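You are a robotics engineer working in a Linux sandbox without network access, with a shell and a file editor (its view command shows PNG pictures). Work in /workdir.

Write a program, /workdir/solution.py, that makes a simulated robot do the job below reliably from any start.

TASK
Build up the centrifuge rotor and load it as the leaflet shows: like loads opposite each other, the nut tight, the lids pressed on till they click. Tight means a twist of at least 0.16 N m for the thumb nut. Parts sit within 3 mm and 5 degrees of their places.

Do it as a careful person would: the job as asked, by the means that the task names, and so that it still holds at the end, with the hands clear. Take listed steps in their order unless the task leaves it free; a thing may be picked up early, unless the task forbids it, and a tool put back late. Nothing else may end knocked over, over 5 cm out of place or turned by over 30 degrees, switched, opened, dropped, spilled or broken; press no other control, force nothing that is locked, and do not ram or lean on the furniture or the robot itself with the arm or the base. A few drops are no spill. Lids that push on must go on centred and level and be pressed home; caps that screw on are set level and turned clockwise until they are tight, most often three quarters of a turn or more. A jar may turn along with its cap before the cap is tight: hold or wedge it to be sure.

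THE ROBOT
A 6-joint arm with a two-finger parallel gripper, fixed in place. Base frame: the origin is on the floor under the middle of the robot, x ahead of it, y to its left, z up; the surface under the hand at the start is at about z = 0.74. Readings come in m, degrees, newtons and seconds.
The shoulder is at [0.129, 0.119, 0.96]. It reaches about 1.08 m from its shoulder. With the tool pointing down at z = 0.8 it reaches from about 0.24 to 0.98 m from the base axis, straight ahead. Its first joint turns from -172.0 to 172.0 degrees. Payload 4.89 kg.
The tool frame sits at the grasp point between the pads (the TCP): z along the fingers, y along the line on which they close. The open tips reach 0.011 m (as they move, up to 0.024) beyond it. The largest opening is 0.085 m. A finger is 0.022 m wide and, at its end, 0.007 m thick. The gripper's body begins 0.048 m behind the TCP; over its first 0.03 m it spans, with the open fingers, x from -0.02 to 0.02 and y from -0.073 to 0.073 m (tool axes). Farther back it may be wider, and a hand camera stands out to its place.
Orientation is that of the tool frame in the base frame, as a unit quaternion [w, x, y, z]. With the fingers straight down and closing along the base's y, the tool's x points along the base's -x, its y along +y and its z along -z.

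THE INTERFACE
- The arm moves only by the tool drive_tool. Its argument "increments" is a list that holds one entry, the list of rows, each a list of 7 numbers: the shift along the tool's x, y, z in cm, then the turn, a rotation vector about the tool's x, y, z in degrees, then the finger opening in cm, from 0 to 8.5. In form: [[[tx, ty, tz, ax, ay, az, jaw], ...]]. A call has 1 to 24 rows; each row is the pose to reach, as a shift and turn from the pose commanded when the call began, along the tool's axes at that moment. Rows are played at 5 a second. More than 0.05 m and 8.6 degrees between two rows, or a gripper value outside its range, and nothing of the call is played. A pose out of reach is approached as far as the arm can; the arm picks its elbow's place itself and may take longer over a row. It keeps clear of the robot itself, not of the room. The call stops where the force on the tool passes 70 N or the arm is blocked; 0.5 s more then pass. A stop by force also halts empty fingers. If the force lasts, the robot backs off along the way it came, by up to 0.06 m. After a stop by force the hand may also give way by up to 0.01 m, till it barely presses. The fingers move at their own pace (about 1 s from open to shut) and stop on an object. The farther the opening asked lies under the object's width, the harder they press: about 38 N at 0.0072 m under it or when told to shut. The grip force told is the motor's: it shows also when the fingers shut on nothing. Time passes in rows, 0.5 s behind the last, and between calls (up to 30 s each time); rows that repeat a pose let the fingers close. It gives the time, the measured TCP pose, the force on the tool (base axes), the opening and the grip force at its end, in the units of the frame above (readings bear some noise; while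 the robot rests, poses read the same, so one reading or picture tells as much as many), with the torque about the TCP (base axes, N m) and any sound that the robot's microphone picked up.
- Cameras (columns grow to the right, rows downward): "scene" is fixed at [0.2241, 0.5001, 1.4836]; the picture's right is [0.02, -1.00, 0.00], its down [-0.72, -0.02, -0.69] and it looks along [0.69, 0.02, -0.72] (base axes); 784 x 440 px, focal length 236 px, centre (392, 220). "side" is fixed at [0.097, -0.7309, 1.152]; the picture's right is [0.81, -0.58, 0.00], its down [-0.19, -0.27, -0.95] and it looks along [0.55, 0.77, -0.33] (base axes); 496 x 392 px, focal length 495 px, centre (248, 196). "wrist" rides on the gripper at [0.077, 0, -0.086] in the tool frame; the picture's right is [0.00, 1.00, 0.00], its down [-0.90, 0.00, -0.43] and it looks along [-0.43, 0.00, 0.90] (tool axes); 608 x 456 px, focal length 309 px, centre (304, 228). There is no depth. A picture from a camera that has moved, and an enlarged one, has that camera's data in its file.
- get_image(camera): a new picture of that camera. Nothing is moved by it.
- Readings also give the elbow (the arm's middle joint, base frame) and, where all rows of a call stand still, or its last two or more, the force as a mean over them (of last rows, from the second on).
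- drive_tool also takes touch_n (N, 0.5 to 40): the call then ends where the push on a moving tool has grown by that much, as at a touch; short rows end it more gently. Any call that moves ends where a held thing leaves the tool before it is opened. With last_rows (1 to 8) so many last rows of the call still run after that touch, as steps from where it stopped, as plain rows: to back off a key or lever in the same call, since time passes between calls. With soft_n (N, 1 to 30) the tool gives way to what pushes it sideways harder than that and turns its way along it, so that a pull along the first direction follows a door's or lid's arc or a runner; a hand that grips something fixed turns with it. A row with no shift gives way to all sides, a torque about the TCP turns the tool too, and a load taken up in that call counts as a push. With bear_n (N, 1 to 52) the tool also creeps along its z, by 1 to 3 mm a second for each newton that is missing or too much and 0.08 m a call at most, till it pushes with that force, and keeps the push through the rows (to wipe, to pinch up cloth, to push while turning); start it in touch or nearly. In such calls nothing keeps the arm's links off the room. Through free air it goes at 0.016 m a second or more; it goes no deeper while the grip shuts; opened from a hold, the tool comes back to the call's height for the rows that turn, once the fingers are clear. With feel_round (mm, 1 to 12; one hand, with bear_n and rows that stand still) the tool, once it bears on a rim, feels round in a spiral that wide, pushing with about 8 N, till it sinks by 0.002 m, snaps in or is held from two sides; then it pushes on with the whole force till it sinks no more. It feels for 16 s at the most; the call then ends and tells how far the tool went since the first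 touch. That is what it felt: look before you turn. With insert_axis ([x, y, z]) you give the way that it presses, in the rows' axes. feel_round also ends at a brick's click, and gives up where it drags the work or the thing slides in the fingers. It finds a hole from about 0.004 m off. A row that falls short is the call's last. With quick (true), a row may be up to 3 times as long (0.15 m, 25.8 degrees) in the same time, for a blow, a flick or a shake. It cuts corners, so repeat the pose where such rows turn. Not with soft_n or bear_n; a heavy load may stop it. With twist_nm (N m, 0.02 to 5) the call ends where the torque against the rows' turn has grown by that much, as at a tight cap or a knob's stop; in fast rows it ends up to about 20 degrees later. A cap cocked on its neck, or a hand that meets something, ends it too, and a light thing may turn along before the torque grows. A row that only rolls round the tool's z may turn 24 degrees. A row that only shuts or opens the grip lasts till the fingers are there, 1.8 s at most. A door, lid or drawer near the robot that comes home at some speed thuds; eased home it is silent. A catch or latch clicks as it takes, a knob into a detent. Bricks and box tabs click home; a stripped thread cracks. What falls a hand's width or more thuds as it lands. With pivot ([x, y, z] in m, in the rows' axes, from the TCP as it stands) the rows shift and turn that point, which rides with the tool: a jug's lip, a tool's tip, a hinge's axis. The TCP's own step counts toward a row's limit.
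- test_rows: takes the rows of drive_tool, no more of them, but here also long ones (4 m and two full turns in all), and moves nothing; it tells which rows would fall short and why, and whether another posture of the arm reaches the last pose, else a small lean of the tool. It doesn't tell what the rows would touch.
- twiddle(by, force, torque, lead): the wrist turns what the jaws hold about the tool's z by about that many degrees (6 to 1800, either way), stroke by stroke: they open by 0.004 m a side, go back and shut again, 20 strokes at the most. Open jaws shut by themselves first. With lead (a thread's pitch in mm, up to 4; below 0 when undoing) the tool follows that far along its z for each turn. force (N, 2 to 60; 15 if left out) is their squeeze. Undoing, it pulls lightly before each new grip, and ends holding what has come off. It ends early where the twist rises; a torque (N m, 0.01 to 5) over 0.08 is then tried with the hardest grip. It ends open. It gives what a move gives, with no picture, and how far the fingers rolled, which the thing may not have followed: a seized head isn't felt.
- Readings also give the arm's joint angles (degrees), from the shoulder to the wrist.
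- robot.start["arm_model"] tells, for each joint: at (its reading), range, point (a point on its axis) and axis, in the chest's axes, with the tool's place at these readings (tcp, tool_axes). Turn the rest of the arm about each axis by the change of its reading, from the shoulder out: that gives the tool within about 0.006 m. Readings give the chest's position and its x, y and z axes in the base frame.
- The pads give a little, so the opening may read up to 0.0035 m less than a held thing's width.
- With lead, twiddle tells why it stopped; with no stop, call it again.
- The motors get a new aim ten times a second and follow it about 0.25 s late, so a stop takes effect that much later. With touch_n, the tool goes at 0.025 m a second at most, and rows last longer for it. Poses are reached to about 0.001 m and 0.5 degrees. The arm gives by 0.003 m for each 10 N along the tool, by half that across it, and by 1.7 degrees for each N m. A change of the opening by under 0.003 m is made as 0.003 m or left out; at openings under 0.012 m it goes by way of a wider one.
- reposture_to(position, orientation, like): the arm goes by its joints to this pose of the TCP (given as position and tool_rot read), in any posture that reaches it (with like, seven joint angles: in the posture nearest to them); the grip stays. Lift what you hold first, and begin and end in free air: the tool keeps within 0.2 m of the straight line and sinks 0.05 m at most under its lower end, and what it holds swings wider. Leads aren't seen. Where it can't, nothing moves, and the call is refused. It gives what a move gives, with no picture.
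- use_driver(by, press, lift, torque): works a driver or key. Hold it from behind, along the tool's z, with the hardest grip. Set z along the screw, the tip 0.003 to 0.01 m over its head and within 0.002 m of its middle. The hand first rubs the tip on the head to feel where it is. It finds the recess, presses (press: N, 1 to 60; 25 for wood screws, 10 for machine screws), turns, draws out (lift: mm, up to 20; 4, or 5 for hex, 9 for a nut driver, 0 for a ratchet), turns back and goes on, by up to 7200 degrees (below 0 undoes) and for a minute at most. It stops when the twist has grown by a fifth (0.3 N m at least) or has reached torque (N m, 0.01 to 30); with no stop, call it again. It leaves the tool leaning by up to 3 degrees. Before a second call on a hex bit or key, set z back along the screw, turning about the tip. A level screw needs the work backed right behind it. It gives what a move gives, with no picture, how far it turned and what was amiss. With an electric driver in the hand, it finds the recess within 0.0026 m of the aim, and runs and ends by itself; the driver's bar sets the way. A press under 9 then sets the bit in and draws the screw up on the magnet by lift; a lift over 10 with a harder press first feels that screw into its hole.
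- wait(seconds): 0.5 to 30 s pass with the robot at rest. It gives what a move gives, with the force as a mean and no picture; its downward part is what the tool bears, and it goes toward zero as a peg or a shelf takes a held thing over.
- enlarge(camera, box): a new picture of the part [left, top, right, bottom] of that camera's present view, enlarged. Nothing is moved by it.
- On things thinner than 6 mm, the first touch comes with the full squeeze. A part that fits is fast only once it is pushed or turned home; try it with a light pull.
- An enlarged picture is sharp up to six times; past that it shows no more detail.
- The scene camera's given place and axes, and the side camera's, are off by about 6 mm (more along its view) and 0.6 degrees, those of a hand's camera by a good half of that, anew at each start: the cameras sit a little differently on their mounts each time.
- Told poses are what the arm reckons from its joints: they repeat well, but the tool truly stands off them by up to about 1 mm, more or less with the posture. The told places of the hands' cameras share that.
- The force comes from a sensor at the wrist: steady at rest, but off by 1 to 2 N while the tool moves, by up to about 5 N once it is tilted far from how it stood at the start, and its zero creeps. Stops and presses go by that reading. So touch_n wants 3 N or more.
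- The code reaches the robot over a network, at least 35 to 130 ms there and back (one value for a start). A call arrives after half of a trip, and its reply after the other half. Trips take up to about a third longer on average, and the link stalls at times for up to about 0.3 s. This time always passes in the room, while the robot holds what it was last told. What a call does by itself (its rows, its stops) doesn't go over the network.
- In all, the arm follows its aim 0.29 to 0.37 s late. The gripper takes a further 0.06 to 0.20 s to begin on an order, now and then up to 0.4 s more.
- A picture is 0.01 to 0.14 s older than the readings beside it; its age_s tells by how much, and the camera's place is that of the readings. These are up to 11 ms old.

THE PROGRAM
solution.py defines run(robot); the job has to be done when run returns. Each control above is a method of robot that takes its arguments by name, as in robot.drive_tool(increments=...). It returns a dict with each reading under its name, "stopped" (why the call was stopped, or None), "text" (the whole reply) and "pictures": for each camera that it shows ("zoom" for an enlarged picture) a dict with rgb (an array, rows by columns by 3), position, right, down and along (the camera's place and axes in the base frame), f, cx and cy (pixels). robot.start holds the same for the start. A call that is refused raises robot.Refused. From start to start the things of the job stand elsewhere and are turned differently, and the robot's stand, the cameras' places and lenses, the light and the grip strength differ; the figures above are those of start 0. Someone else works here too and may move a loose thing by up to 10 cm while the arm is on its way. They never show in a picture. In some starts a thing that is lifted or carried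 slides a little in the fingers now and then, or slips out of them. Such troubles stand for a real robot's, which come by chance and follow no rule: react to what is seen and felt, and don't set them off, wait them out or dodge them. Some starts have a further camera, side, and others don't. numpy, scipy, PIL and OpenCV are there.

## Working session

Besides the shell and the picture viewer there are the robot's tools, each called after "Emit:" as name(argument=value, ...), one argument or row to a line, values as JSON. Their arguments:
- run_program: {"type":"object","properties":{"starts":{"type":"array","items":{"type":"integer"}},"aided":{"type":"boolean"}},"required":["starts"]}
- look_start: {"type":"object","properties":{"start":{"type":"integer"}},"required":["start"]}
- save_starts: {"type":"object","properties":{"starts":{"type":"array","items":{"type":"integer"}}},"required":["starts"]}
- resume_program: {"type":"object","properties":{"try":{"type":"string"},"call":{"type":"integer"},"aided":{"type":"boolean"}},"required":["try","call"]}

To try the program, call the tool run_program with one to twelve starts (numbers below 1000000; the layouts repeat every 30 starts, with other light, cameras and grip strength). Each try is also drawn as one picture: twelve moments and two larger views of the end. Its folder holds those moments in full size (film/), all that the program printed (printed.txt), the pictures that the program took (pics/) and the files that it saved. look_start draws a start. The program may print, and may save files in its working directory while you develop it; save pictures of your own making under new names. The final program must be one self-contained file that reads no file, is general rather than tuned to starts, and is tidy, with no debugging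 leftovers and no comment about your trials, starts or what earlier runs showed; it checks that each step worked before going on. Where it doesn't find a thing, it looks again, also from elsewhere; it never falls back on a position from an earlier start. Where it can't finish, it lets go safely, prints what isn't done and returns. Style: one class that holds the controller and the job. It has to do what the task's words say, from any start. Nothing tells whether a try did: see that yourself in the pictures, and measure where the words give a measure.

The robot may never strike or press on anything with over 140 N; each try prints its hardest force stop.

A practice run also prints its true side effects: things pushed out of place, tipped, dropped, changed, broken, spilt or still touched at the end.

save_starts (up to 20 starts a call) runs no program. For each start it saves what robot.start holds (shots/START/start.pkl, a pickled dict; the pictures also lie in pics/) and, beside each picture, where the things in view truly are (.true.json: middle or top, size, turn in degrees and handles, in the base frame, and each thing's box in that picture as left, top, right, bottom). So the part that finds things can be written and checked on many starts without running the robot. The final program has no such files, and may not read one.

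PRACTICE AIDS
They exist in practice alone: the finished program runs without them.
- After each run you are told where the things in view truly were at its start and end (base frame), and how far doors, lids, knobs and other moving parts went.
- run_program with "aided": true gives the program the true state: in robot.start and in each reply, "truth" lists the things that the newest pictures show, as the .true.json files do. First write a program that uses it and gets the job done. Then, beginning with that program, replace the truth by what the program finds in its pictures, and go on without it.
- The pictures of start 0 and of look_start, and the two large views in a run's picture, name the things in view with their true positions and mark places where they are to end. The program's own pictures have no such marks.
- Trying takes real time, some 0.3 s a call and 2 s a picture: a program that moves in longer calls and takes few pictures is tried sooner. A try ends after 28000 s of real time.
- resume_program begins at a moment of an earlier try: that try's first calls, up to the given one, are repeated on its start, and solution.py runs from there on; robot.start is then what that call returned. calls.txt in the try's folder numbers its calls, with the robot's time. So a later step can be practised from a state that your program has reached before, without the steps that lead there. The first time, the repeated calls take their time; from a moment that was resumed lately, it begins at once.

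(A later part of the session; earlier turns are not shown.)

View /workdir/tmp/scenes0.png

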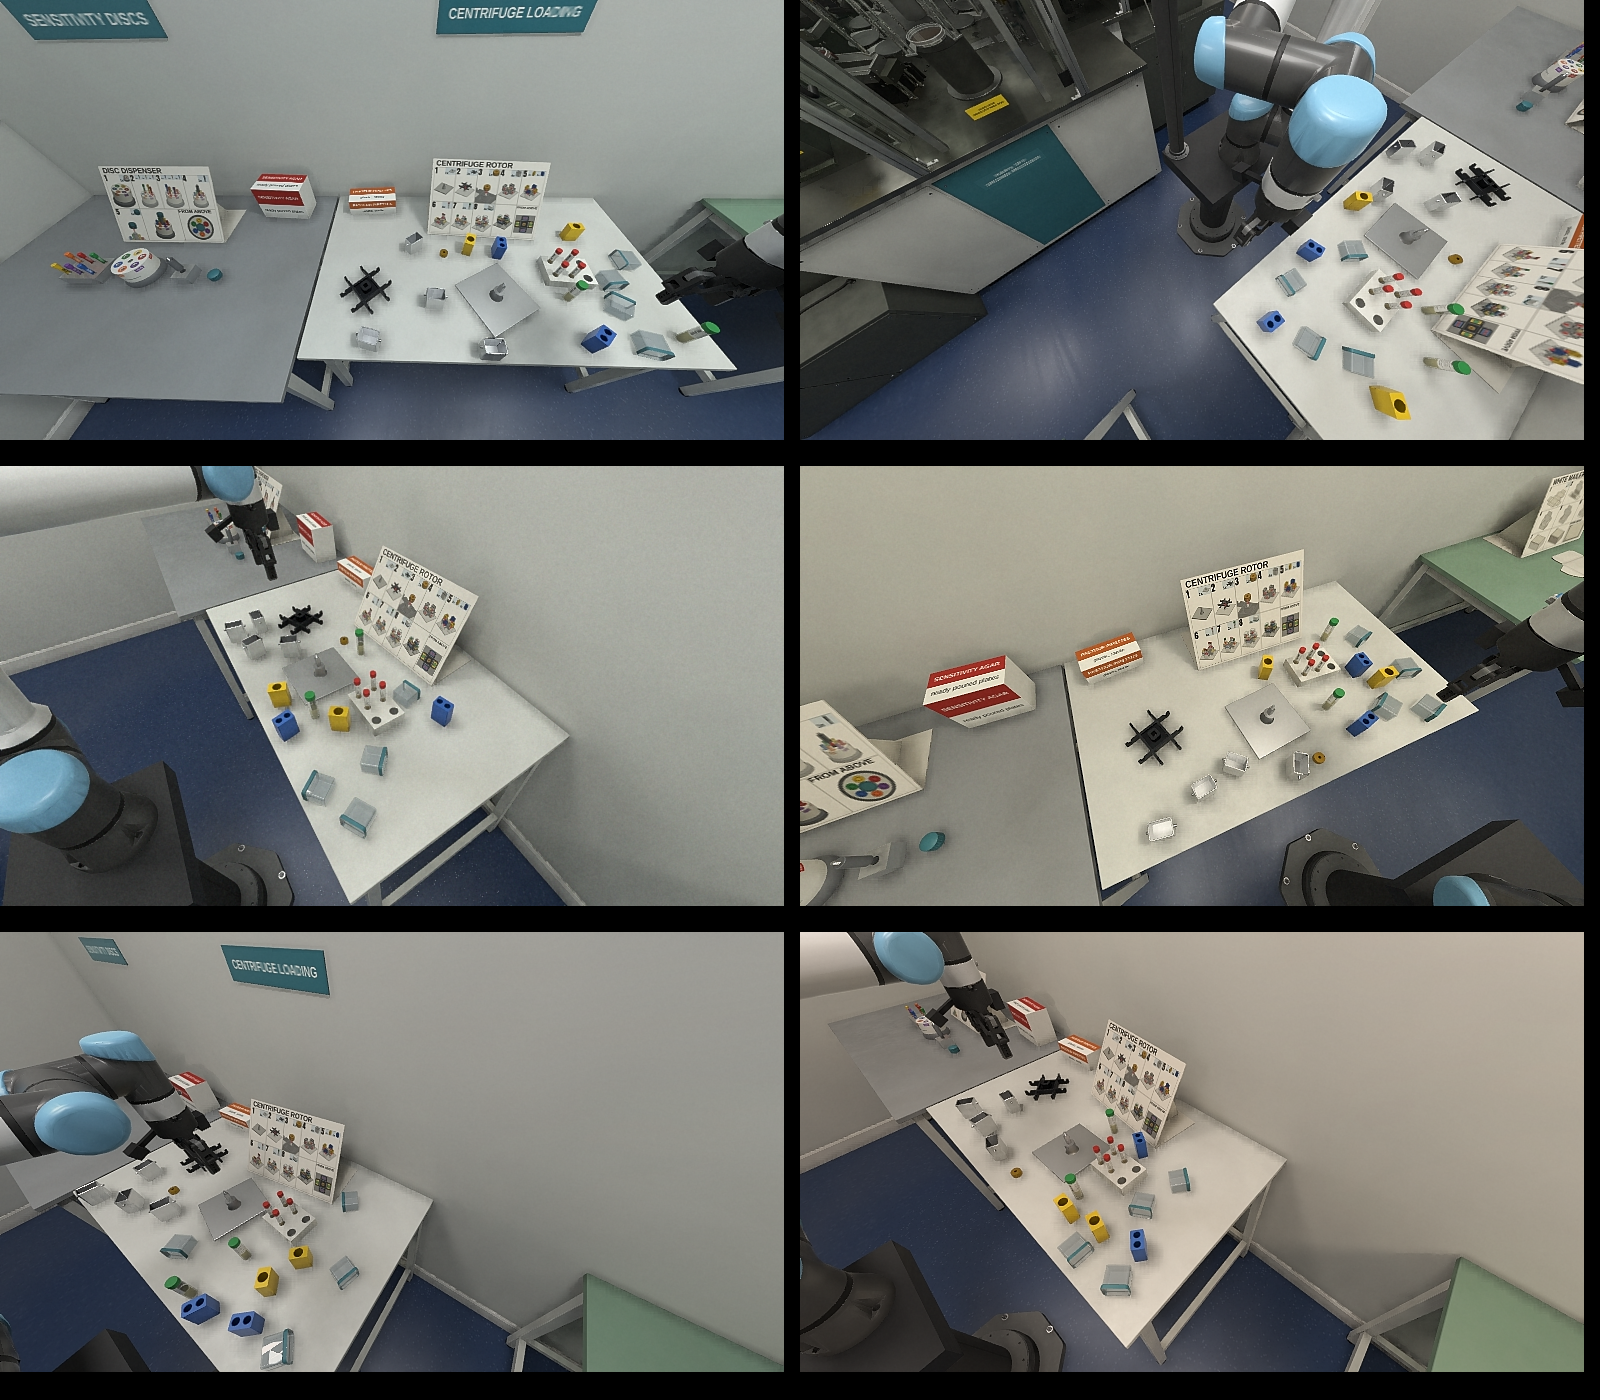

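View /workdir/tmp/scenes1.png

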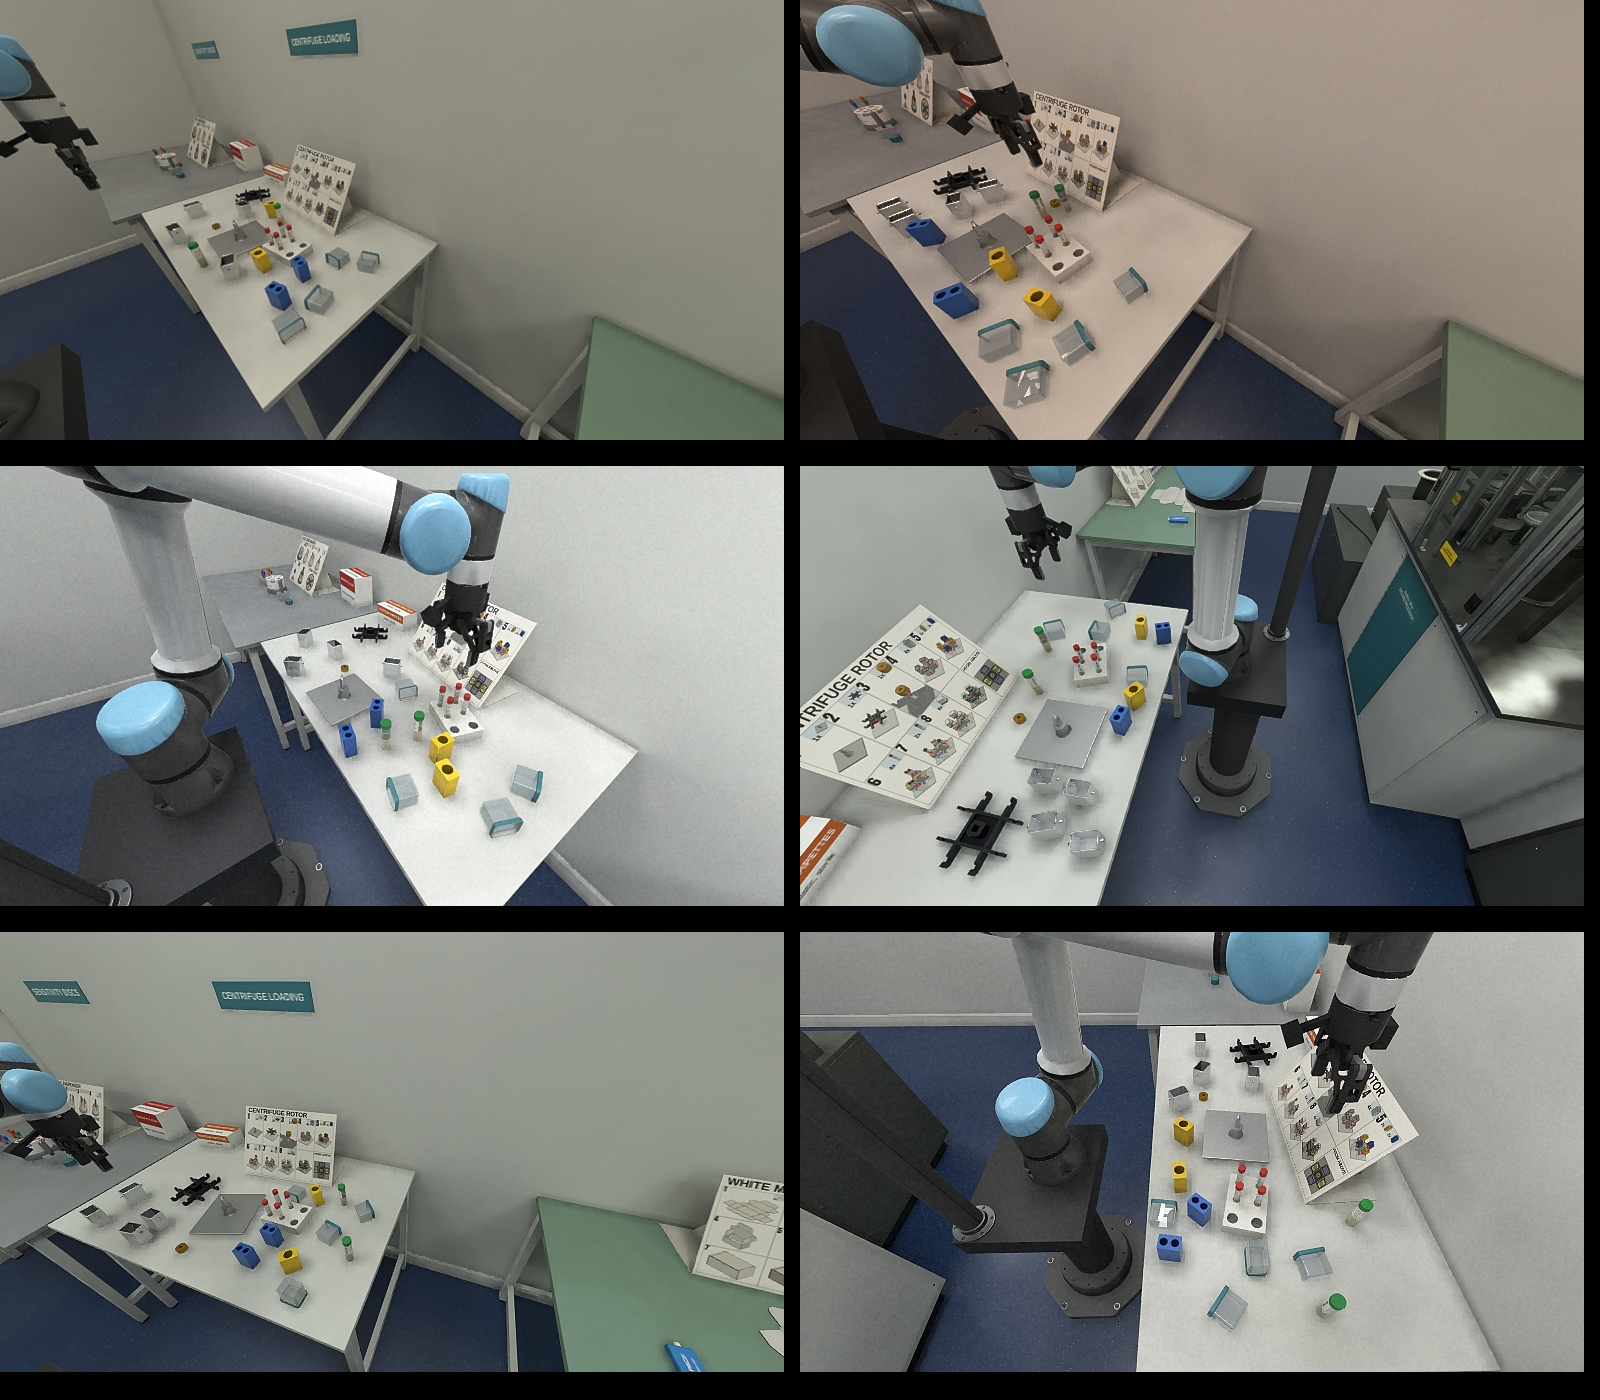

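View /workdir/tmp/scenes4.png

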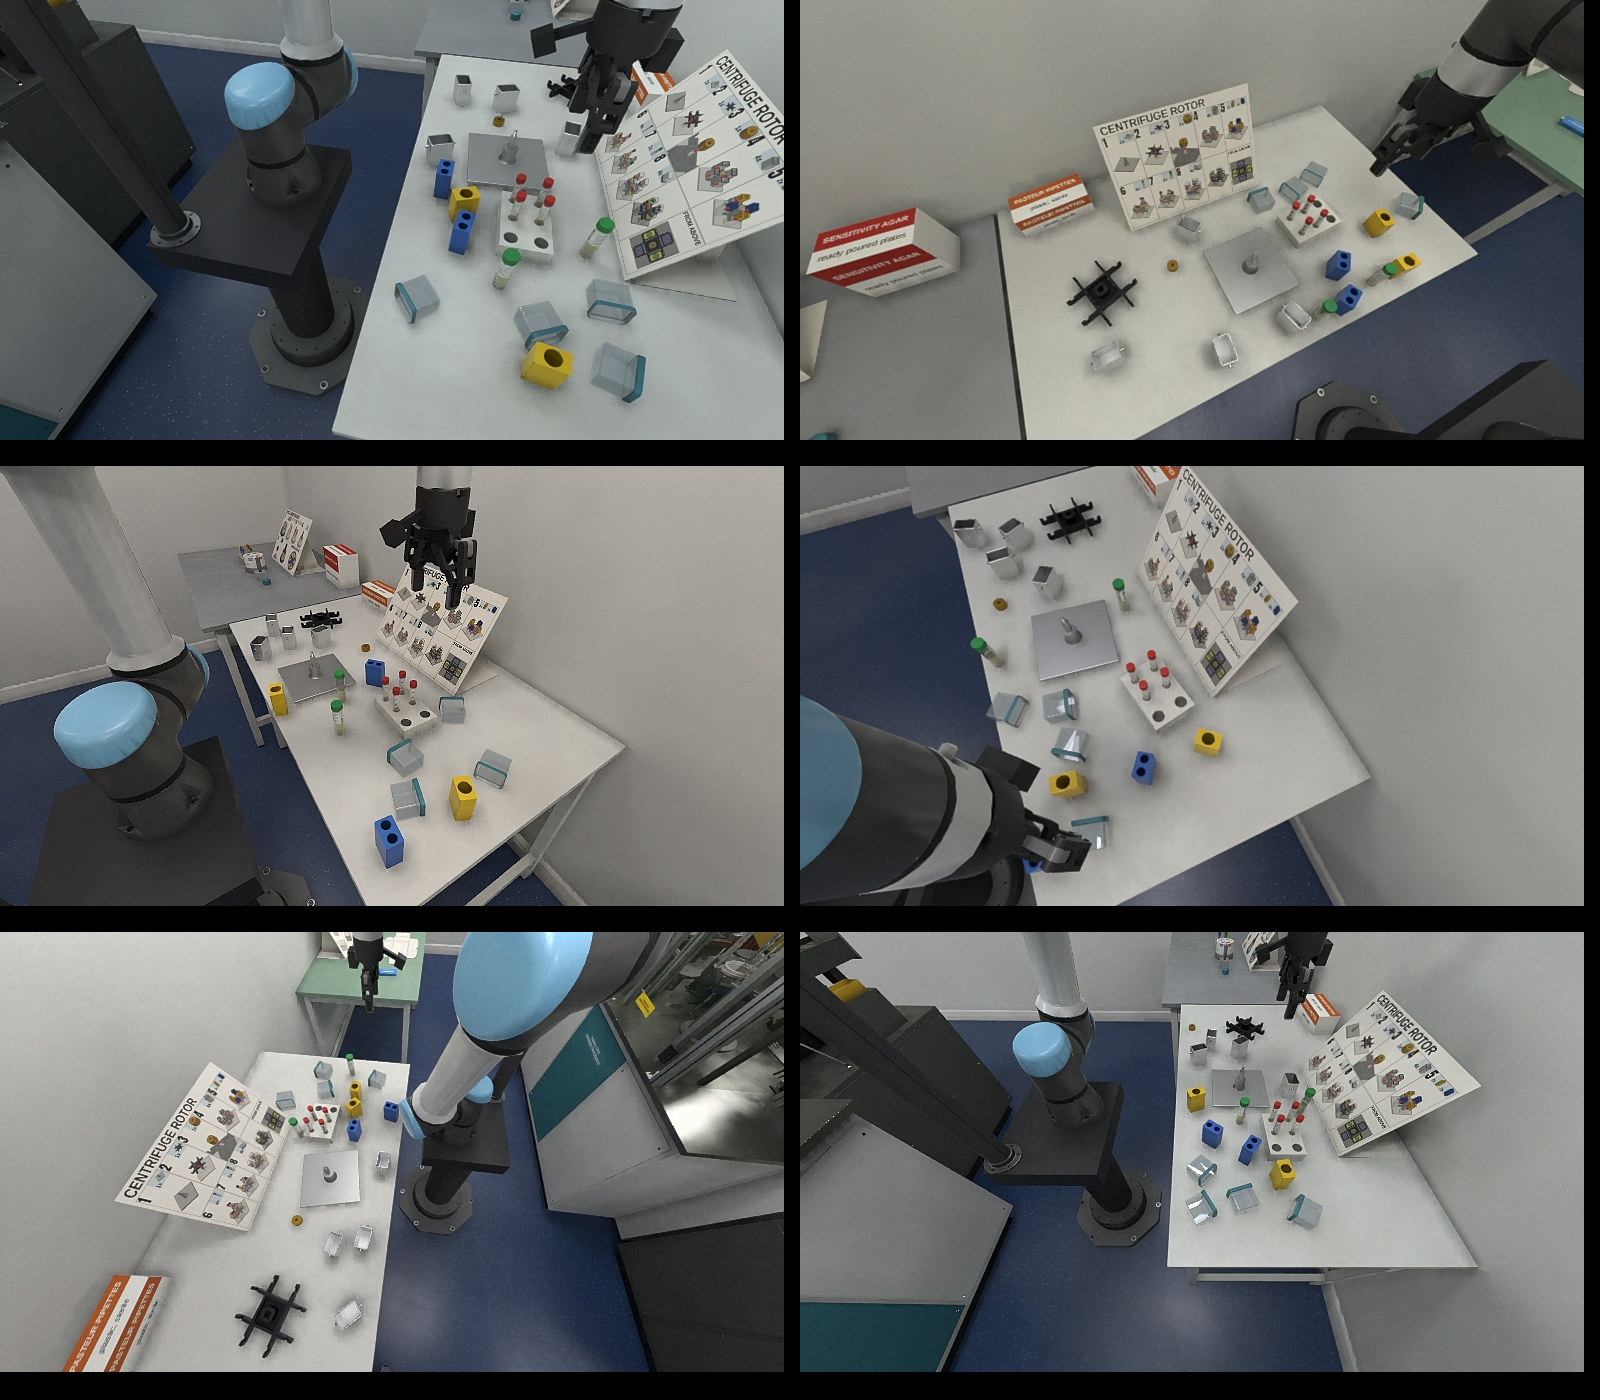

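```bash
cd /workdir; python3 -c "
import pickle,json,numpy as np
import math
for s in range(30):
    t=json.load(open(f'shots/{s}/pics/000_scene.true.json'))['things']
    st=[x for x in t if x['name']=='rotor stand'][0]
    ro=[x for x in t if x['name']=='centrifuge rotor'][0]
    P=np.array([x['centre'] for x in t]); r=np.hypot(P[:,0],P[:,1]); a=np.degrees(np.arctan2(P[:,1],P[:,0]))
    print(s,'stand',st['centre'][:2],st['yaw'],'rotor',ro['centre'][:2],ro['yaw'],'r %.2f %.2f ang %.0f %.0f'%(r.min(),r.max(),a.min(),a.max()), set(x['tilt'] for x in t), 'x %.2f %.2f y %.2f %.2f'%(P[:,0].min(),P[:,0].max(),P[:,1].min(),P[:,1].max()))
"
```

```text
0 stand [0.588, 0.177] 29.0 rotor [0.604, 0.607] 131.0 r 0.46 0.90 ang -34 53 {0} x 0.42 0.84 y -0.32 0.61
1 stand [0.647, 0.212] -89.0 rotor [0.711, 0.615] 161.0 r 0.48 0.94 ang -32 49 {0} x 0.43 0.88 y -0.33 0.61
2 stand [0.62, 0.235] -90.0 rotor [0.684, 0.541] -160.0 r 0.45 0.87 ang -8 51 {0} x 0.45 0.83 y -0.12 0.58
3 stand [0.623, 0.171] 5.0 rotor [0.696, 0.51] -161.0 r 0.49 0.86 ang -22 51 {0} x 0.46 0.82 y -0.23 0.56
4 stand [0.532, 0.24] 166.0 rotor [0.613, 0.58] -96.0 r 0.30 0.84 ang -22 67 {0} x 0.29 0.62 y -0.13 0.70
5 stand [0.644, 0.101] -90.0 rotor [0.782, 0.486] -132.0 r 0.51 0.92 ang -31 48 {0} x 0.48 0.80 y -0.33 0.55
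6 stand [0.61, 0.3] -94.0 rotor [0.811, 0.636] 67.0 r 0.53 1.03 ang -11 49 {0} x 0.46 0.81 y -0.11 0.65
7 stand [0.483, 0.119] -179.0 rotor [0.575, 0.514] 71.0 r 0.36 0.77 ang -24 50 {0} x 0.35 0.71 y -0.20 0.51
8 stand [0.479, 0.134] 2.0 rotor [0.784, 0.471] 143.0 r 0.40 0.91 ang -29 47 {0} x 0.39 0.78 y -0.29 0.55
9 stand [0.481, 0.293] -89.0 rotor [0.548, 0.568] 89.0 r 0.32 0.79 ang -22 62 {0} x 0.29 0.68 y -0.14 0.57
10 stand [0.643, 0.134] 17.0 rotor [0.698, 0.364] -93.0 r 0.51 0.85 ang -31 50 {0} x 0.46 0.82 y -0.37 0.56
11 stand [0.544, 0.129] 174.0 rotor [0.65, 0.533] 101.0 r 0.38 0.84 ang -33 51 {0} x 0.36 0.80 y -0.36 0.55
12 stand [0.587, 0.331] -94.0 rotor [0.646, 0.619] -97.0 r 0.49 0.89 ang -11 57 {0} x 0.39 0.74 y -0.10 0.67
13 stand [0.536, 0.2] 100.0 rotor [0.62, 0.578] -171.0 r 0.31 0.85 ang -46 57 {0} x 0.28 0.75 y -0.30 0.58
14 stand [0.681, 0.089] -75.0 rotor [0.798, 0.49] -157.0 r 0.50 0.94 ang -23 42 {0} x 0.49 0.80 y -0.29 0.54
15 stand [0.56, 0.308] 92.0 rotor [0.702, 0.606] -157.0 r 0.46 0.93 ang -12 58 {0} x 0.44 0.85 y -0.17 0.71
16 stand [0.703, 0.246] -79.0 rotor [0.783, 0.646] 23.0 r 0.46 1.02 ang -4 54 {0} x 0.46 0.83 y -0.04 0.71
17 stand [0.439, 0.275] -15.0 rotor [0.736, 0.595] -23.0 r 0.35 0.95 ang -28 54 {0} x 0.34 0.74 y -0.18 0.60
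18 stand [0.583, 0.189] -178.0 rotor [0.816, 0.501] 71.0 r 0.50 0.96 ang -34 48 {0} x 0.41 0.82 y -0.39 0.53
19 stand [0.409, 0.114] 97.0 rotor [0.638, 0.541] -167.0 r 0.34 0.84 ang -35 59 {0} x 0.30 0.67 y -0.35 0.55
20 stand [0.539, 0.275] 73.0 rotor [0.723, 0.651] 3.0 r 0.37 0.97 ang -26 59 {0} x 0.33 0.72 y -0.16 0.65
21 stand [0.494, 0.214] 0.0 rotor [0.649, 0.548] -89.0 r 0.37 0.85 ang -19 54 {0} x 0.36 0.69 y -0.18 0.59
22 stand [0.639, 0.199] -91.0 rotor [0.689, 0.587] 73.0 r 0.50 0.91 ang -13 50 {0} x 0.46 0.90 y -0.12 0.59
23 stand [0.536, 0.283] 1.0 rotor [0.538, 0.699] 33.0 r 0.32 0.88 ang -30 62 {0} x 0.29 0.64 y -0.22 0.70
24 stand [0.529, 0.241] -86.0 rotor [0.728, 0.609] -43.0 r 0.40 0.95 ang -25 52 {0} x 0.36 0.73 y -0.27 0.61
25 stand [0.62, 0.235] -90.0 rotor [0.715, 0.609] -71.0 r 0.45 0.94 ang -14 49 {0} x 0.44 0.78 y -0.15 0.63
26 stand [0.456, 0.301] -92.0 rotor [0.618, 0.655] -15.0 r 0.38 0.90 ang -36 57 {0} x 0.32 0.62 y -0.27 0.66
27 stand [0.73, -0.214] -52.0 rotor [1.083, -0.01] -41.0 r 0.49 1.08 ang -54 13 {0} x 0.29 1.08 y -0.61 0.21
28 stand [0.463, 0.217] -167.0 rotor [0.521, 0.608] -102.0 r 0.30 0.80 ang -29 61 {0} x 0.29 0.61 y -0.27 0.61
29 stand [0.567, 0.164] -91.0 rotor [0.635, 0.546] 131.0 r 0.42 0.84 ang -18 41 {0} x 0.41 0.75 y -0.20 0.55
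```

```bash
cd /workdir; mkdir -p dev; cat > dev/base.py <<'EOF'
import numpy as np, time, pickle
from scipy.spatial.transform import Rotation as Rot
import cv2

def quat_R(q):
    return Rot.from_quat([q[1], q[2], q[3], q[0]]).as_matrix()
def Rz(a):
    return Rot.from_euler('z', a, degrees=True).as_matrix()
def Ry(a):
    return Rot.from_euler('y', a, degrees=True).as_matrix()
def Rx(a):
    return Rot.from_euler('x', a, degrees=True).as_matrix()
DOWN = np.diag([-1., 1., -1.])
def down(yaw, pitch=0):
    return Rz(yaw) @ DOWN @ Ry(pitch)

class Base:
    def __init__(self, robot):
        self.robot = robot
        self.note(robot.start)
        self.jaw = self.width
        self.n = 0
    def note(self, r):
        self.r = r
        self.p = np.array(r['position']); self.R = quat_R(r['tool_rot']); self.width = r['grip_width']
        self.f = np.array(r['force'])
        return r
    def go(self, p=None, R=None, jaw=None, step=0.045, astep=8, hold=0, quiet=False, **kw):
        p = self.p if p is None else np.array(p, float)
        R = self.R if R is None else R
        if jaw is not None: self.jaw = jaw
        while True:
            d = self.R.T @ (p - self.p); rv = Rot.from_matrix(self.R.T @ R).as_rotvec(degrees=True)
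            n = max(1, int(np.ceil(max(np.linalg.norm(d) / step, np.linalg.norm(rv) / astep))))
            m = min(n, 24 - hold)
            rows = [[*(100 * d * (i + 1) / n), *(rv * (i + 1) / n), min(8.5, 100 * self.jaw)] for i in range(m)]
            if m == n: rows += [rows[-1]] * hold
            r = self.note(self.robot.drive_tool(increments=[[[float(x) for x in row] for row in rows]], **kw))
            if m == n or r['stopped']: break
        if not quiet: print('go', np.round(p, 4), '->', self.p, 'f', self.f, 'tq', r['wrist_torque'], 'w', self.width, r['stopped'], 't', r['clock'], 'j', r['joint angles'])
        return r
    def cam_to(self, target, dist, R):
        c = np.array([0.077, 0, -0.086]); a = np.array([-0.431, 0, 0.902])
        return self.go(np.array(target) - R @ (c + a * dist), R)
    def shot(self, cam='wrist'):
        return self.robot.get_image(camera=cam)['pictures'][cam]
    def zoom(self, box, cam='wrist'):
        return self.robot.enlarge(camera=cam, box=list(box))['pictures']['zoom']
EOF
cat > dev/e1.py <<'EOF'
def run(robot):
    b = Base(robot)
    print(robot.start.get('truth'))
    print([x for x in dir(robot) if not x.startswith('_')])
    r = b.go([0.6, 0.12, 1.1])
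    print(r['text']); print(r.keys(), r['pictures'].keys())
    b.cam_to([0.92, 0.13, 0.87], 0.36, down(0, -35))
    b.shot()
    b.zoom([50, 50, 330, 260]); b.zoom([280, 50, 560, 260]); b.zoom([50, 200, 330, 410]); b.zoom([280, 200, 560, 410])
    b.go([0.6, 0.12, 1.1], down(0))
    b.cam_to([0.588, 0.177, 0.79], 0.25, down(0))
    b.shot(); b.zoom([228, 171, 380, 285])
    b.cam_to([0.604, 0.607, 0.76], 0.25, down(0))
    b.shot(); b.zoom([152, 114, 456, 342])
    r = robot.get_image(camera='wrist'); print(r['text'], r.keys())
EOF
cat dev/base.py dev/e1.py > solution.py
```

```text
(no output)
```

Emit:
run_program(
  starts=[0],
  aided=true,
)

```text
start 0: the program ran to its end; ended at 12 s after 15 calls; force stops 0; side effects: none; picture: runs/003_start0/film.png
truly, at the start (base frame, m): rotor stand middle [0.588, 0.177, 0.787], turned 29.0 degrees; centrifuge rotor middle [0.604, 0.607, 0.758], turned 131.0 degrees; rotor bucket middle [0.421, 0.241, 0.773], turned -91.0 degrees; tube adapter middle [0.762, 0.128, 0.776], turned -11.0 degrees; culture tube middle [0.655, -0.031, 0.795], turned -95.0 degrees; culture tube middle [0.651, -0.081, 0.795], turned -95.0 degrees; rotor bucket middle [0.564, 0.382, 0.773], turned -93.0 degrees; tube adapter middle [0.452, -0.057, 0.776], turned 128.0 degrees; culture tube middle [0.707, -0.035, 0.795], turned -95.0 degrees; culture tube middle [0.703, -0.085, 0.795], turned -95.0 degrees; rotor bucket middle [0.783, 0.442, 0.773], turned -52.0 degrees; tube adapter middle [0.777, 0.236, 0.776], turned -21.0 degrees; specimen bottle middle [0.469, -0.32, 0.79], turned -103.0 degrees; rotor bucket middle [0.439, 0.58, 0.773], turned -103.0 degrees; tube adapter middle [0.845, -0.176, 0.776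], turned 89.0 degrees; specimen bottle middle [0.586, -0.052, 0.79], turned -108.0 degrees
truly, at the end (base frame, m): rotor stand middle [0.588, 0.177, 0.787], turned 29.0 degrees; centrifuge rotor middle [0.604, 0.607, 0.758], turned 131.0 degrees; rotor bucket middle [0.421, 0.241, 0.773], turned -91.0 degrees; tube adapter middle [0.762, 0.128, 0.776], turned -11.0 degrees; culture tube middle [0.655, -0.031, 0.795], turned -95.0 degrees; culture tube middle [0.651, -0.081, 0.795], turned -95.0 degrees; rotor bucket middle [0.564, 0.382, 0.773], turned -93.0 degrees; tube adapter middle [0.452, -0.057, 0.776], turned 128.0 degrees; culture tube middle [0.707, -0.035, 0.795], turned -95.0 degrees; culture tube middle [0.703, -0.085, 0.795], turned -95.0 degrees; rotor bucket middle [0.783, 0.442, 0.773], turned -52.0 degrees; tube adapter middle [0.777, 0.236, 0.776], turned -21.0 degrees; specimen bottle middle [0.469, -0.32, 0.79], turned -103.0 degrees; rotor bucket middle [0.439, 0.58, 0.773], turned -103.0 degrees; tube adapter middle [0.845, -0.176, 0.776], turned 89.0 degrees; specimen bottle middle [0.586, -0.052, 0.79], turned -108.0 degrees
795], 'size': [0.018, 0.018, 0.101], 'yaw': -95.0, 'tilt': 0, 'foot_top_z': [0.745, 0.846]}, {'name': 'rotor bucket', 'centre': [0.783, 0.442, 0.773], 'size': [0.074, 0.04, 0.066], 'yaw': -52.0, 'tilt': 0, 'foot_top_z': [0.74, 0.806]}, {'name': 'tube adapter', 'centre': [0.777, 0.236, 0.776], 'size': [0.051, 0.033, 0.073], 'yaw': -21.0, 'tilt': 0, 'foot_top_z': [0.74, 0.813]}, {'name': 'specimen bottle', 'centre': [0.469, -0.32, 0.79], 'size': [0.027, 0.027, 0.1], 'yaw': -103.0, 'tilt': 0, 'foot_top_z': [0.74, 0.84]}, {'name': 'rotor bucket', 'centre': [0.439, 0.58, 0.773], 'size': [0.074, 0.04, 0.066], 'yaw': -103.0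, 'tilt': 0, 'foot_top_z': [0.74, 0.806]}, {'name': 'tube adapter', 'centre': [0.845, -0.176, 0.776], 'size': [0.051, 0.033, 0.073], 'yaw': 89.0, 'tilt': 0, 'foot_top_z': [0.74, 0.813]}, {'name': 'specimen bottle', 'centre': [0.586, -0.052, 0.79], 'size': [0.027, 0.027, 0.1], 'yaw': -108.0, 'tilt': 0, 'foot_top_z': [0.74, 0.84]}]
['Refused', 'start']
go [0.6  0.12 1.1 ] -> [0.6    0.1199 1.1001] f [-0.2 -0.1  0. ] tq [0.02, -0.03, 0.01] w 0.0851 None t 2.1 j [-1.5, 6.4, 0.0, 89.5, 95.9, 90.1, -1.5]
clock: 2.1
position: [0.6, 0.1199, 1.1001]
tool_rot: [0.0, 0.0, 1.0, -0.001]
force: [-0.2, -0.1, 0.0]
wrist_torque: [0.02, -0.03, 0.01]
grip_width: 0.0851
grip_force: 0.1
joint angles: [-1.5, 6.4, 0.0, 89.5, 95.9, 90.1, -1.5]
elbow: [0.1069, 0.006, 1.3822]
joints allow a turn about the tool's z of: [170.0, -170.0]
chest position: [-0.0, -0.0, 0.96]
chest axes: [[1.0, 0.0001, 0.0], [-0.0001, 1.0, 0.0], [0.0, 0.0, 1.0]]
dict_keys(['stopped', 'text', 'clock', 'position', 'tool_rot', 'force', 'wrist_torque', 'grip_width', 'grip_force', 'joint angles', 'elbow', "joints allow a turn about the tool's z of", 'chest position', 'chest axes', 'truth', 'pictures']) dict_keys([])
go [0.7191 0.13   1.0207] -> [0.7184 0.1302 1.0212] f [ 0.5  0.8 -1.3] tq [-0.03, -0.07, -0.08] w 0.0851 None t 3.8 j [-0.5, 14.3, 0.0, 108.0, 157.3, 89.5, -0.3]
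go [0.6  0.12 1.1 ] -> [0.5999 0.1202 1.0994] f [-0.2  0.4 -0.6] tq [-0.02, -0.02, 0.0] w 0.0851 None t 5.9 j [-1.4, 6.3, 0.0, 89.7, 96.1, 90.1, -1.5]
go [0.5572 0.177  0.9295] -> [0.5573 0.1767 0.9292] f [-0.2 -0.2  0.2] tq [0.05, -0.05, 0.02] w 0.0851 None t 7.6 j [4.9, 10.6, 0.0, 111.2, 121.6, 90.1, 4.8]
go [0.5732 0.607  0.8995] -> [0.5766 0.6062 0.9025] f [ 0.   0.2 -0.2] tq [-0.03, 0.0, 0.0] w 0.0851 None t 11.3 j [39.9, 46.4, 0.0, 59.7, 106.3, 89.9, 40.3]
taken dict_keys(['stopped', 'text', 'taken', 'truth', 'pictures'])
```

```bash
cd /workdir; ls runs/003_start0 runs/003_start0/pics runs/003_start0/film; cat runs/003_start0/calls.txt | cut -c1-200; python3 -c "
from PIL import Image
import glob
for f in sorted(glob.glob('runs/003_start0/pics/*.png')): print(f, Image.open(f).size)"; cat runs/003_start0/pics/*zoom.json | head -c 600
```

```text
runs/003_start0:
calls.txt
film
film.png
pics
printed.txt
solution.py

runs/003_start0/film:
00_0s.png
01_0s.png
02_6s.png
03_6s.png
04_6s.png
05_6s.png
06_11s.png
07_11s.png
08_11s.png
09_11s.png
10_12s.png
11_12s.png

runs/003_start0/pics:
000_scene.json
000_scene.png
000_side.json
000_side.png
000_wrist.json
000_wrist.png
003_wrist.json
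003_wrist.png
004_zoom.json
004_zoom.png
005_zoom.json
005_zoom.png
006_zoom.json
006_zoom.png
007_zoom.json
007_zoom.png
011_wrist.json
011_wrist.png
012_zoom.json
012_zoom.png
015_wrist.json
015_wrist.png
016_zoom.json
016_zoom.png
017_wrist.json
017_wrist.png
1 2.1 s drive_tool
2 3.8 s drive_tool
3 3.9 s get_image
4 4.0 s enlarge
5 4.1 s enlarge
6 4.1 s enlarge
7 4.2 s enlarge
8 5.9 s drive_tool
9 7.6 s drive_tool
10 7.7 s get_image
11 7.8 s enlarge
12 11.3 s drive_tool
13 11.4 s get_image
14 11.5 s enlarge
15 11.6 s get_image
runs/003_start0/pics/000_scene.png (784, 440)
runs/003_start0/pics/000_side.png (496, 392)
runs/003_start0/pics/000_wrist.png (608, 456)
runs/003_start0/pics/003_wrist.png (608, 456)
runs/003_start0/pics/004_zoom.png (608, 456)
runs/003_start0/pics/005_zoom.png (608, 456)
runs/003_start0/pics/006_zoom.png (608, 456)
runs/003_start0/pics/007_zoom.png (608, 456)
runs/003_start0/pics/011_wrist.png (608, 456)
runs/003_start0/pics/012_zoom.png (608, 456)
runs/003_start0/pics/015_wrist.png (608, 456)
runs/003_start0/pics/016_zoom.png (608, 456)
runs/003_start0/pics/017_wrist.png (608, 456)
{"position": [0.6054, 0.1297, 1.0487], "right": [-0.0015, 1.0, 0.0037], "down": [0.4908, -0.0026, 0.8713], "along": [0.8713, 0.0031, -0.4907], "f": 670.4, "cx": 551.5, "cy": 386.5, "age_s": 0.106}{"position": [0.6054, 0.1296, 1.0486], "right": [-0.0015, 1.0, 0.0038], "down": [0.4905, -0.0026, 0.8714], "along": [0.8714, 0.0032, -0.4904], "f": 670.4, "cx": 52.1, "cy": 386.5, "age_s": 0.106}{"position": [0.6053, 0.1296, 1.0486], "right": [-0.0015, 1.0, 0.0038], "down": [0.4903, -0.0026, 0.8715], "along": [0.8715, 0.0032, -0.4903], "f": 670.4, "cx": 551.5, "cy": 60.8, "age_s": 0.087}{"position": [
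```

```bash
cd /workdir; cat > dev/mont.py <<'EOF'
import sys
from PIL import Image, ImageDraw
def mont(files, out, cols=2, scale=1.0):
    ims=[Image.open(f).convert('RGB') for f in files]
    ims=[i.resize((int(i.width*scale),int(i.height*scale)),Image.LANCZOS) for i in ims]
    w=max(i.width for i in ims); h=max(i.height for i in ims)
    W=Image.new('RGB',(w*cols,h*((len(ims)+cols-1)//cols)))
    for k,i in enumerate(ims):
        ImageDraw.Draw(i).text((3,3),files[k].split('/')[-1],fill=(255,0,255))
        W.paste(i,((k%cols)*w,(k//cols)*h))
    W.save(out)
if __name__=='__main__':
    mont(sys.argv[3:], 'tmp/m.png', int(sys.argv[1]), float(sys.argv[2]))
EOF
P=runs/003_start0/pics; python3 dev/mont.py 3 1 $P/00[3-7]_*.png $P/01[1256]_*.png
```

```text
(no output)
```

View /workdir/tmp/m.png

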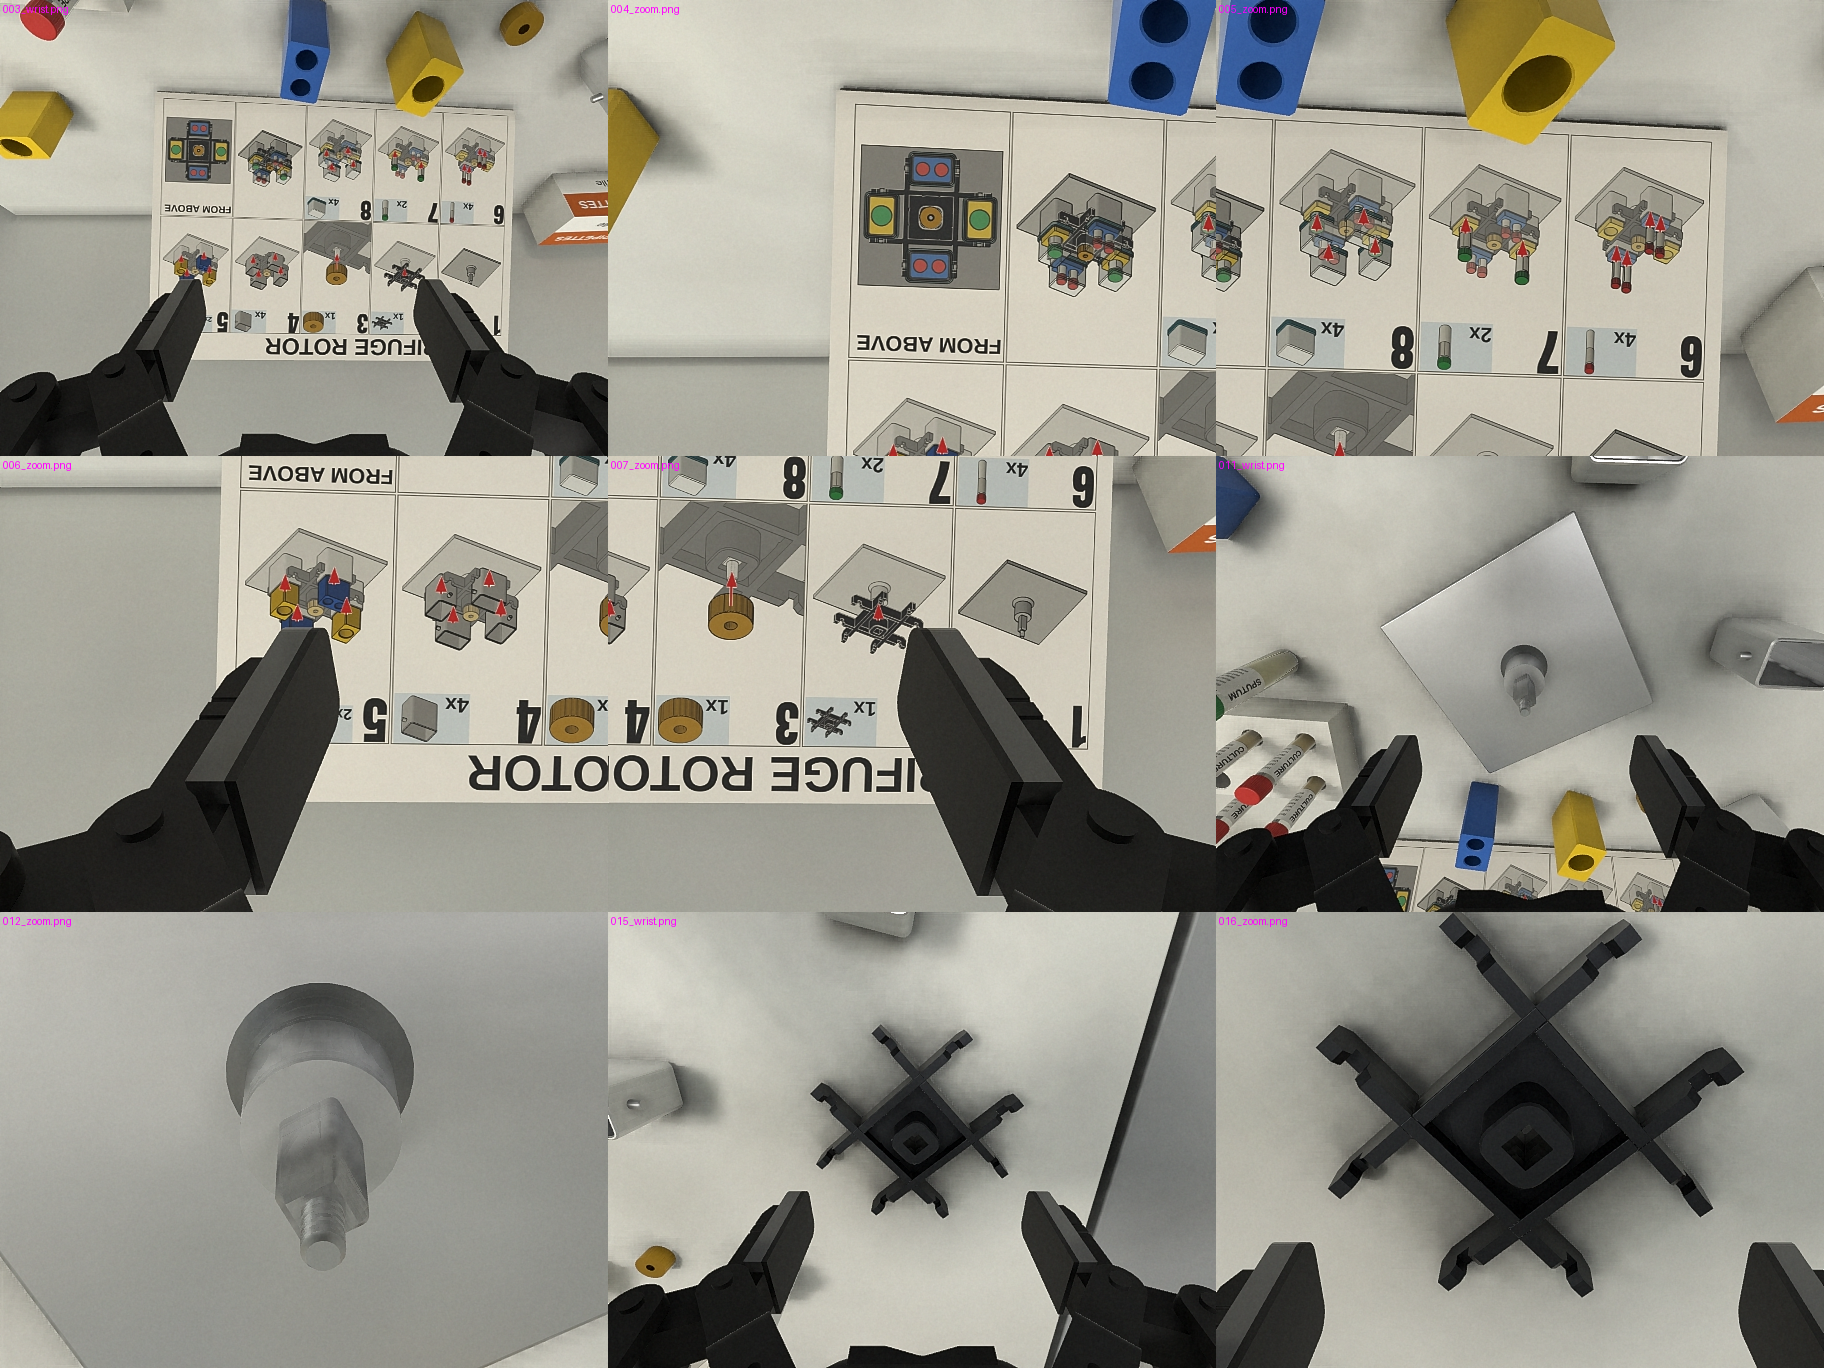

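```bash
cd /workdir; cat > tmp/a.py <<'EOF'
import pickle,numpy as np,cv2,sys
sys.path.insert(0,'dev')
from base import *
acc=[]
for s in range(30):
    d=pickle.load(open(f'shots/{s}/start.pkl','rb'))
    w=d['pictures']['wrist']; R=quat_R(d['tool_rot']); p=np.array(d['position'])
    g=w['rgb'].astype(float)
    if s<12: print(s,(R.T@(w['position']-p)).round(4),(R.T@w['along']).round(4),(R.T@w['right']).round(4),d['grip_width'], g[200:260,250:350].reshape(-1,3).mean(0).round())
    acc.append(w['rgb'])
W=np.vstack([np.hstack([acc[i*4+j][240:] for j in range(3)]) for i in range(5)])
cv2.imwrite('tmp/m.png',W[...,::-1])
EOF
python3 tmp/a.py
```

```text
0 [ 0.0774 -0.0008 -0.0876] [-4.311e-01 -5.000e-04  9.023e-01] [7.e-04 1.e+00 9.e-04] 0.0851 [228. 227. 212.]
1 [ 0.0768  0.001  -0.0881] [-4.295e-01 -3.000e-04  9.031e-01] [4.e-04 1.e+00 4.e-04] 0.0852 [176. 175. 164.]
2 [ 0.0767  0.0011 -0.0881] [-0.4304  0.002   0.9026] [ 6.0e-04  1.0e+00 -1.9e-03] 0.0853 [180. 179. 173.]
3 [ 0.0774  0.0005 -0.088 ] [-4.286e-01 -2.000e-04  9.035e-01] [1.4e-03 1.0e+00 7.0e-04] 0.0851 [150. 154. 147.]
4 [ 0.0775 -0.0007 -0.0876] [-0.4317  0.0012  0.902 ] [ 4.0e-04  1.0e+00 -1.2e-03] 0.0852 [180. 183. 178.]
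5 [ 0.0772  0.0015 -0.0881] [-4.312e-01  5.000e-04  9.022e-01] [ 1.e-03  1.e+00 -1.e-04] 0.0852 [165. 165. 155.]
6 [ 0.0761  0.     -0.0874] [-4.297e-01  2.000e-04  9.029e-01] [8.e-04 1.e+00 1.e-04] 0.0851 [162. 163. 151.]
7 [ 0.0767  0.0011 -0.0875] [-4.302e-01 -8.000e-04  9.027e-01] [9.0e-04 1.0e+00 1.3e-03] 0.0853 [163. 153. 141.]
8 [ 0.076   0.0001 -0.0875] [-0.429  -0.0013  0.9033] [-1.e-03  1.e+00  9.e-04] 0.0853 [164. 158. 149.]
9 [ 0.0759 -0.0002 -0.0874] [-4.308e-01  1.000e-04  9.024e-01] [2.e-03 1.e+00 8.e-04] 0.0853 [149. 152. 146.]
10 [ 0.0758 -0.0004 -0.0878] [-0.4304  0.0029  0.9026] [ 0.0017  1.     -0.0024] 0.0851 [168. 173. 175.]
11 [ 0.0761  0.0002 -0.0874] [-4.310e-01  5.000e-04  9.024e-01] [ 1.e-03  1.e+00 -1.e-04] 0.0851 [129. 126. 118.]
```

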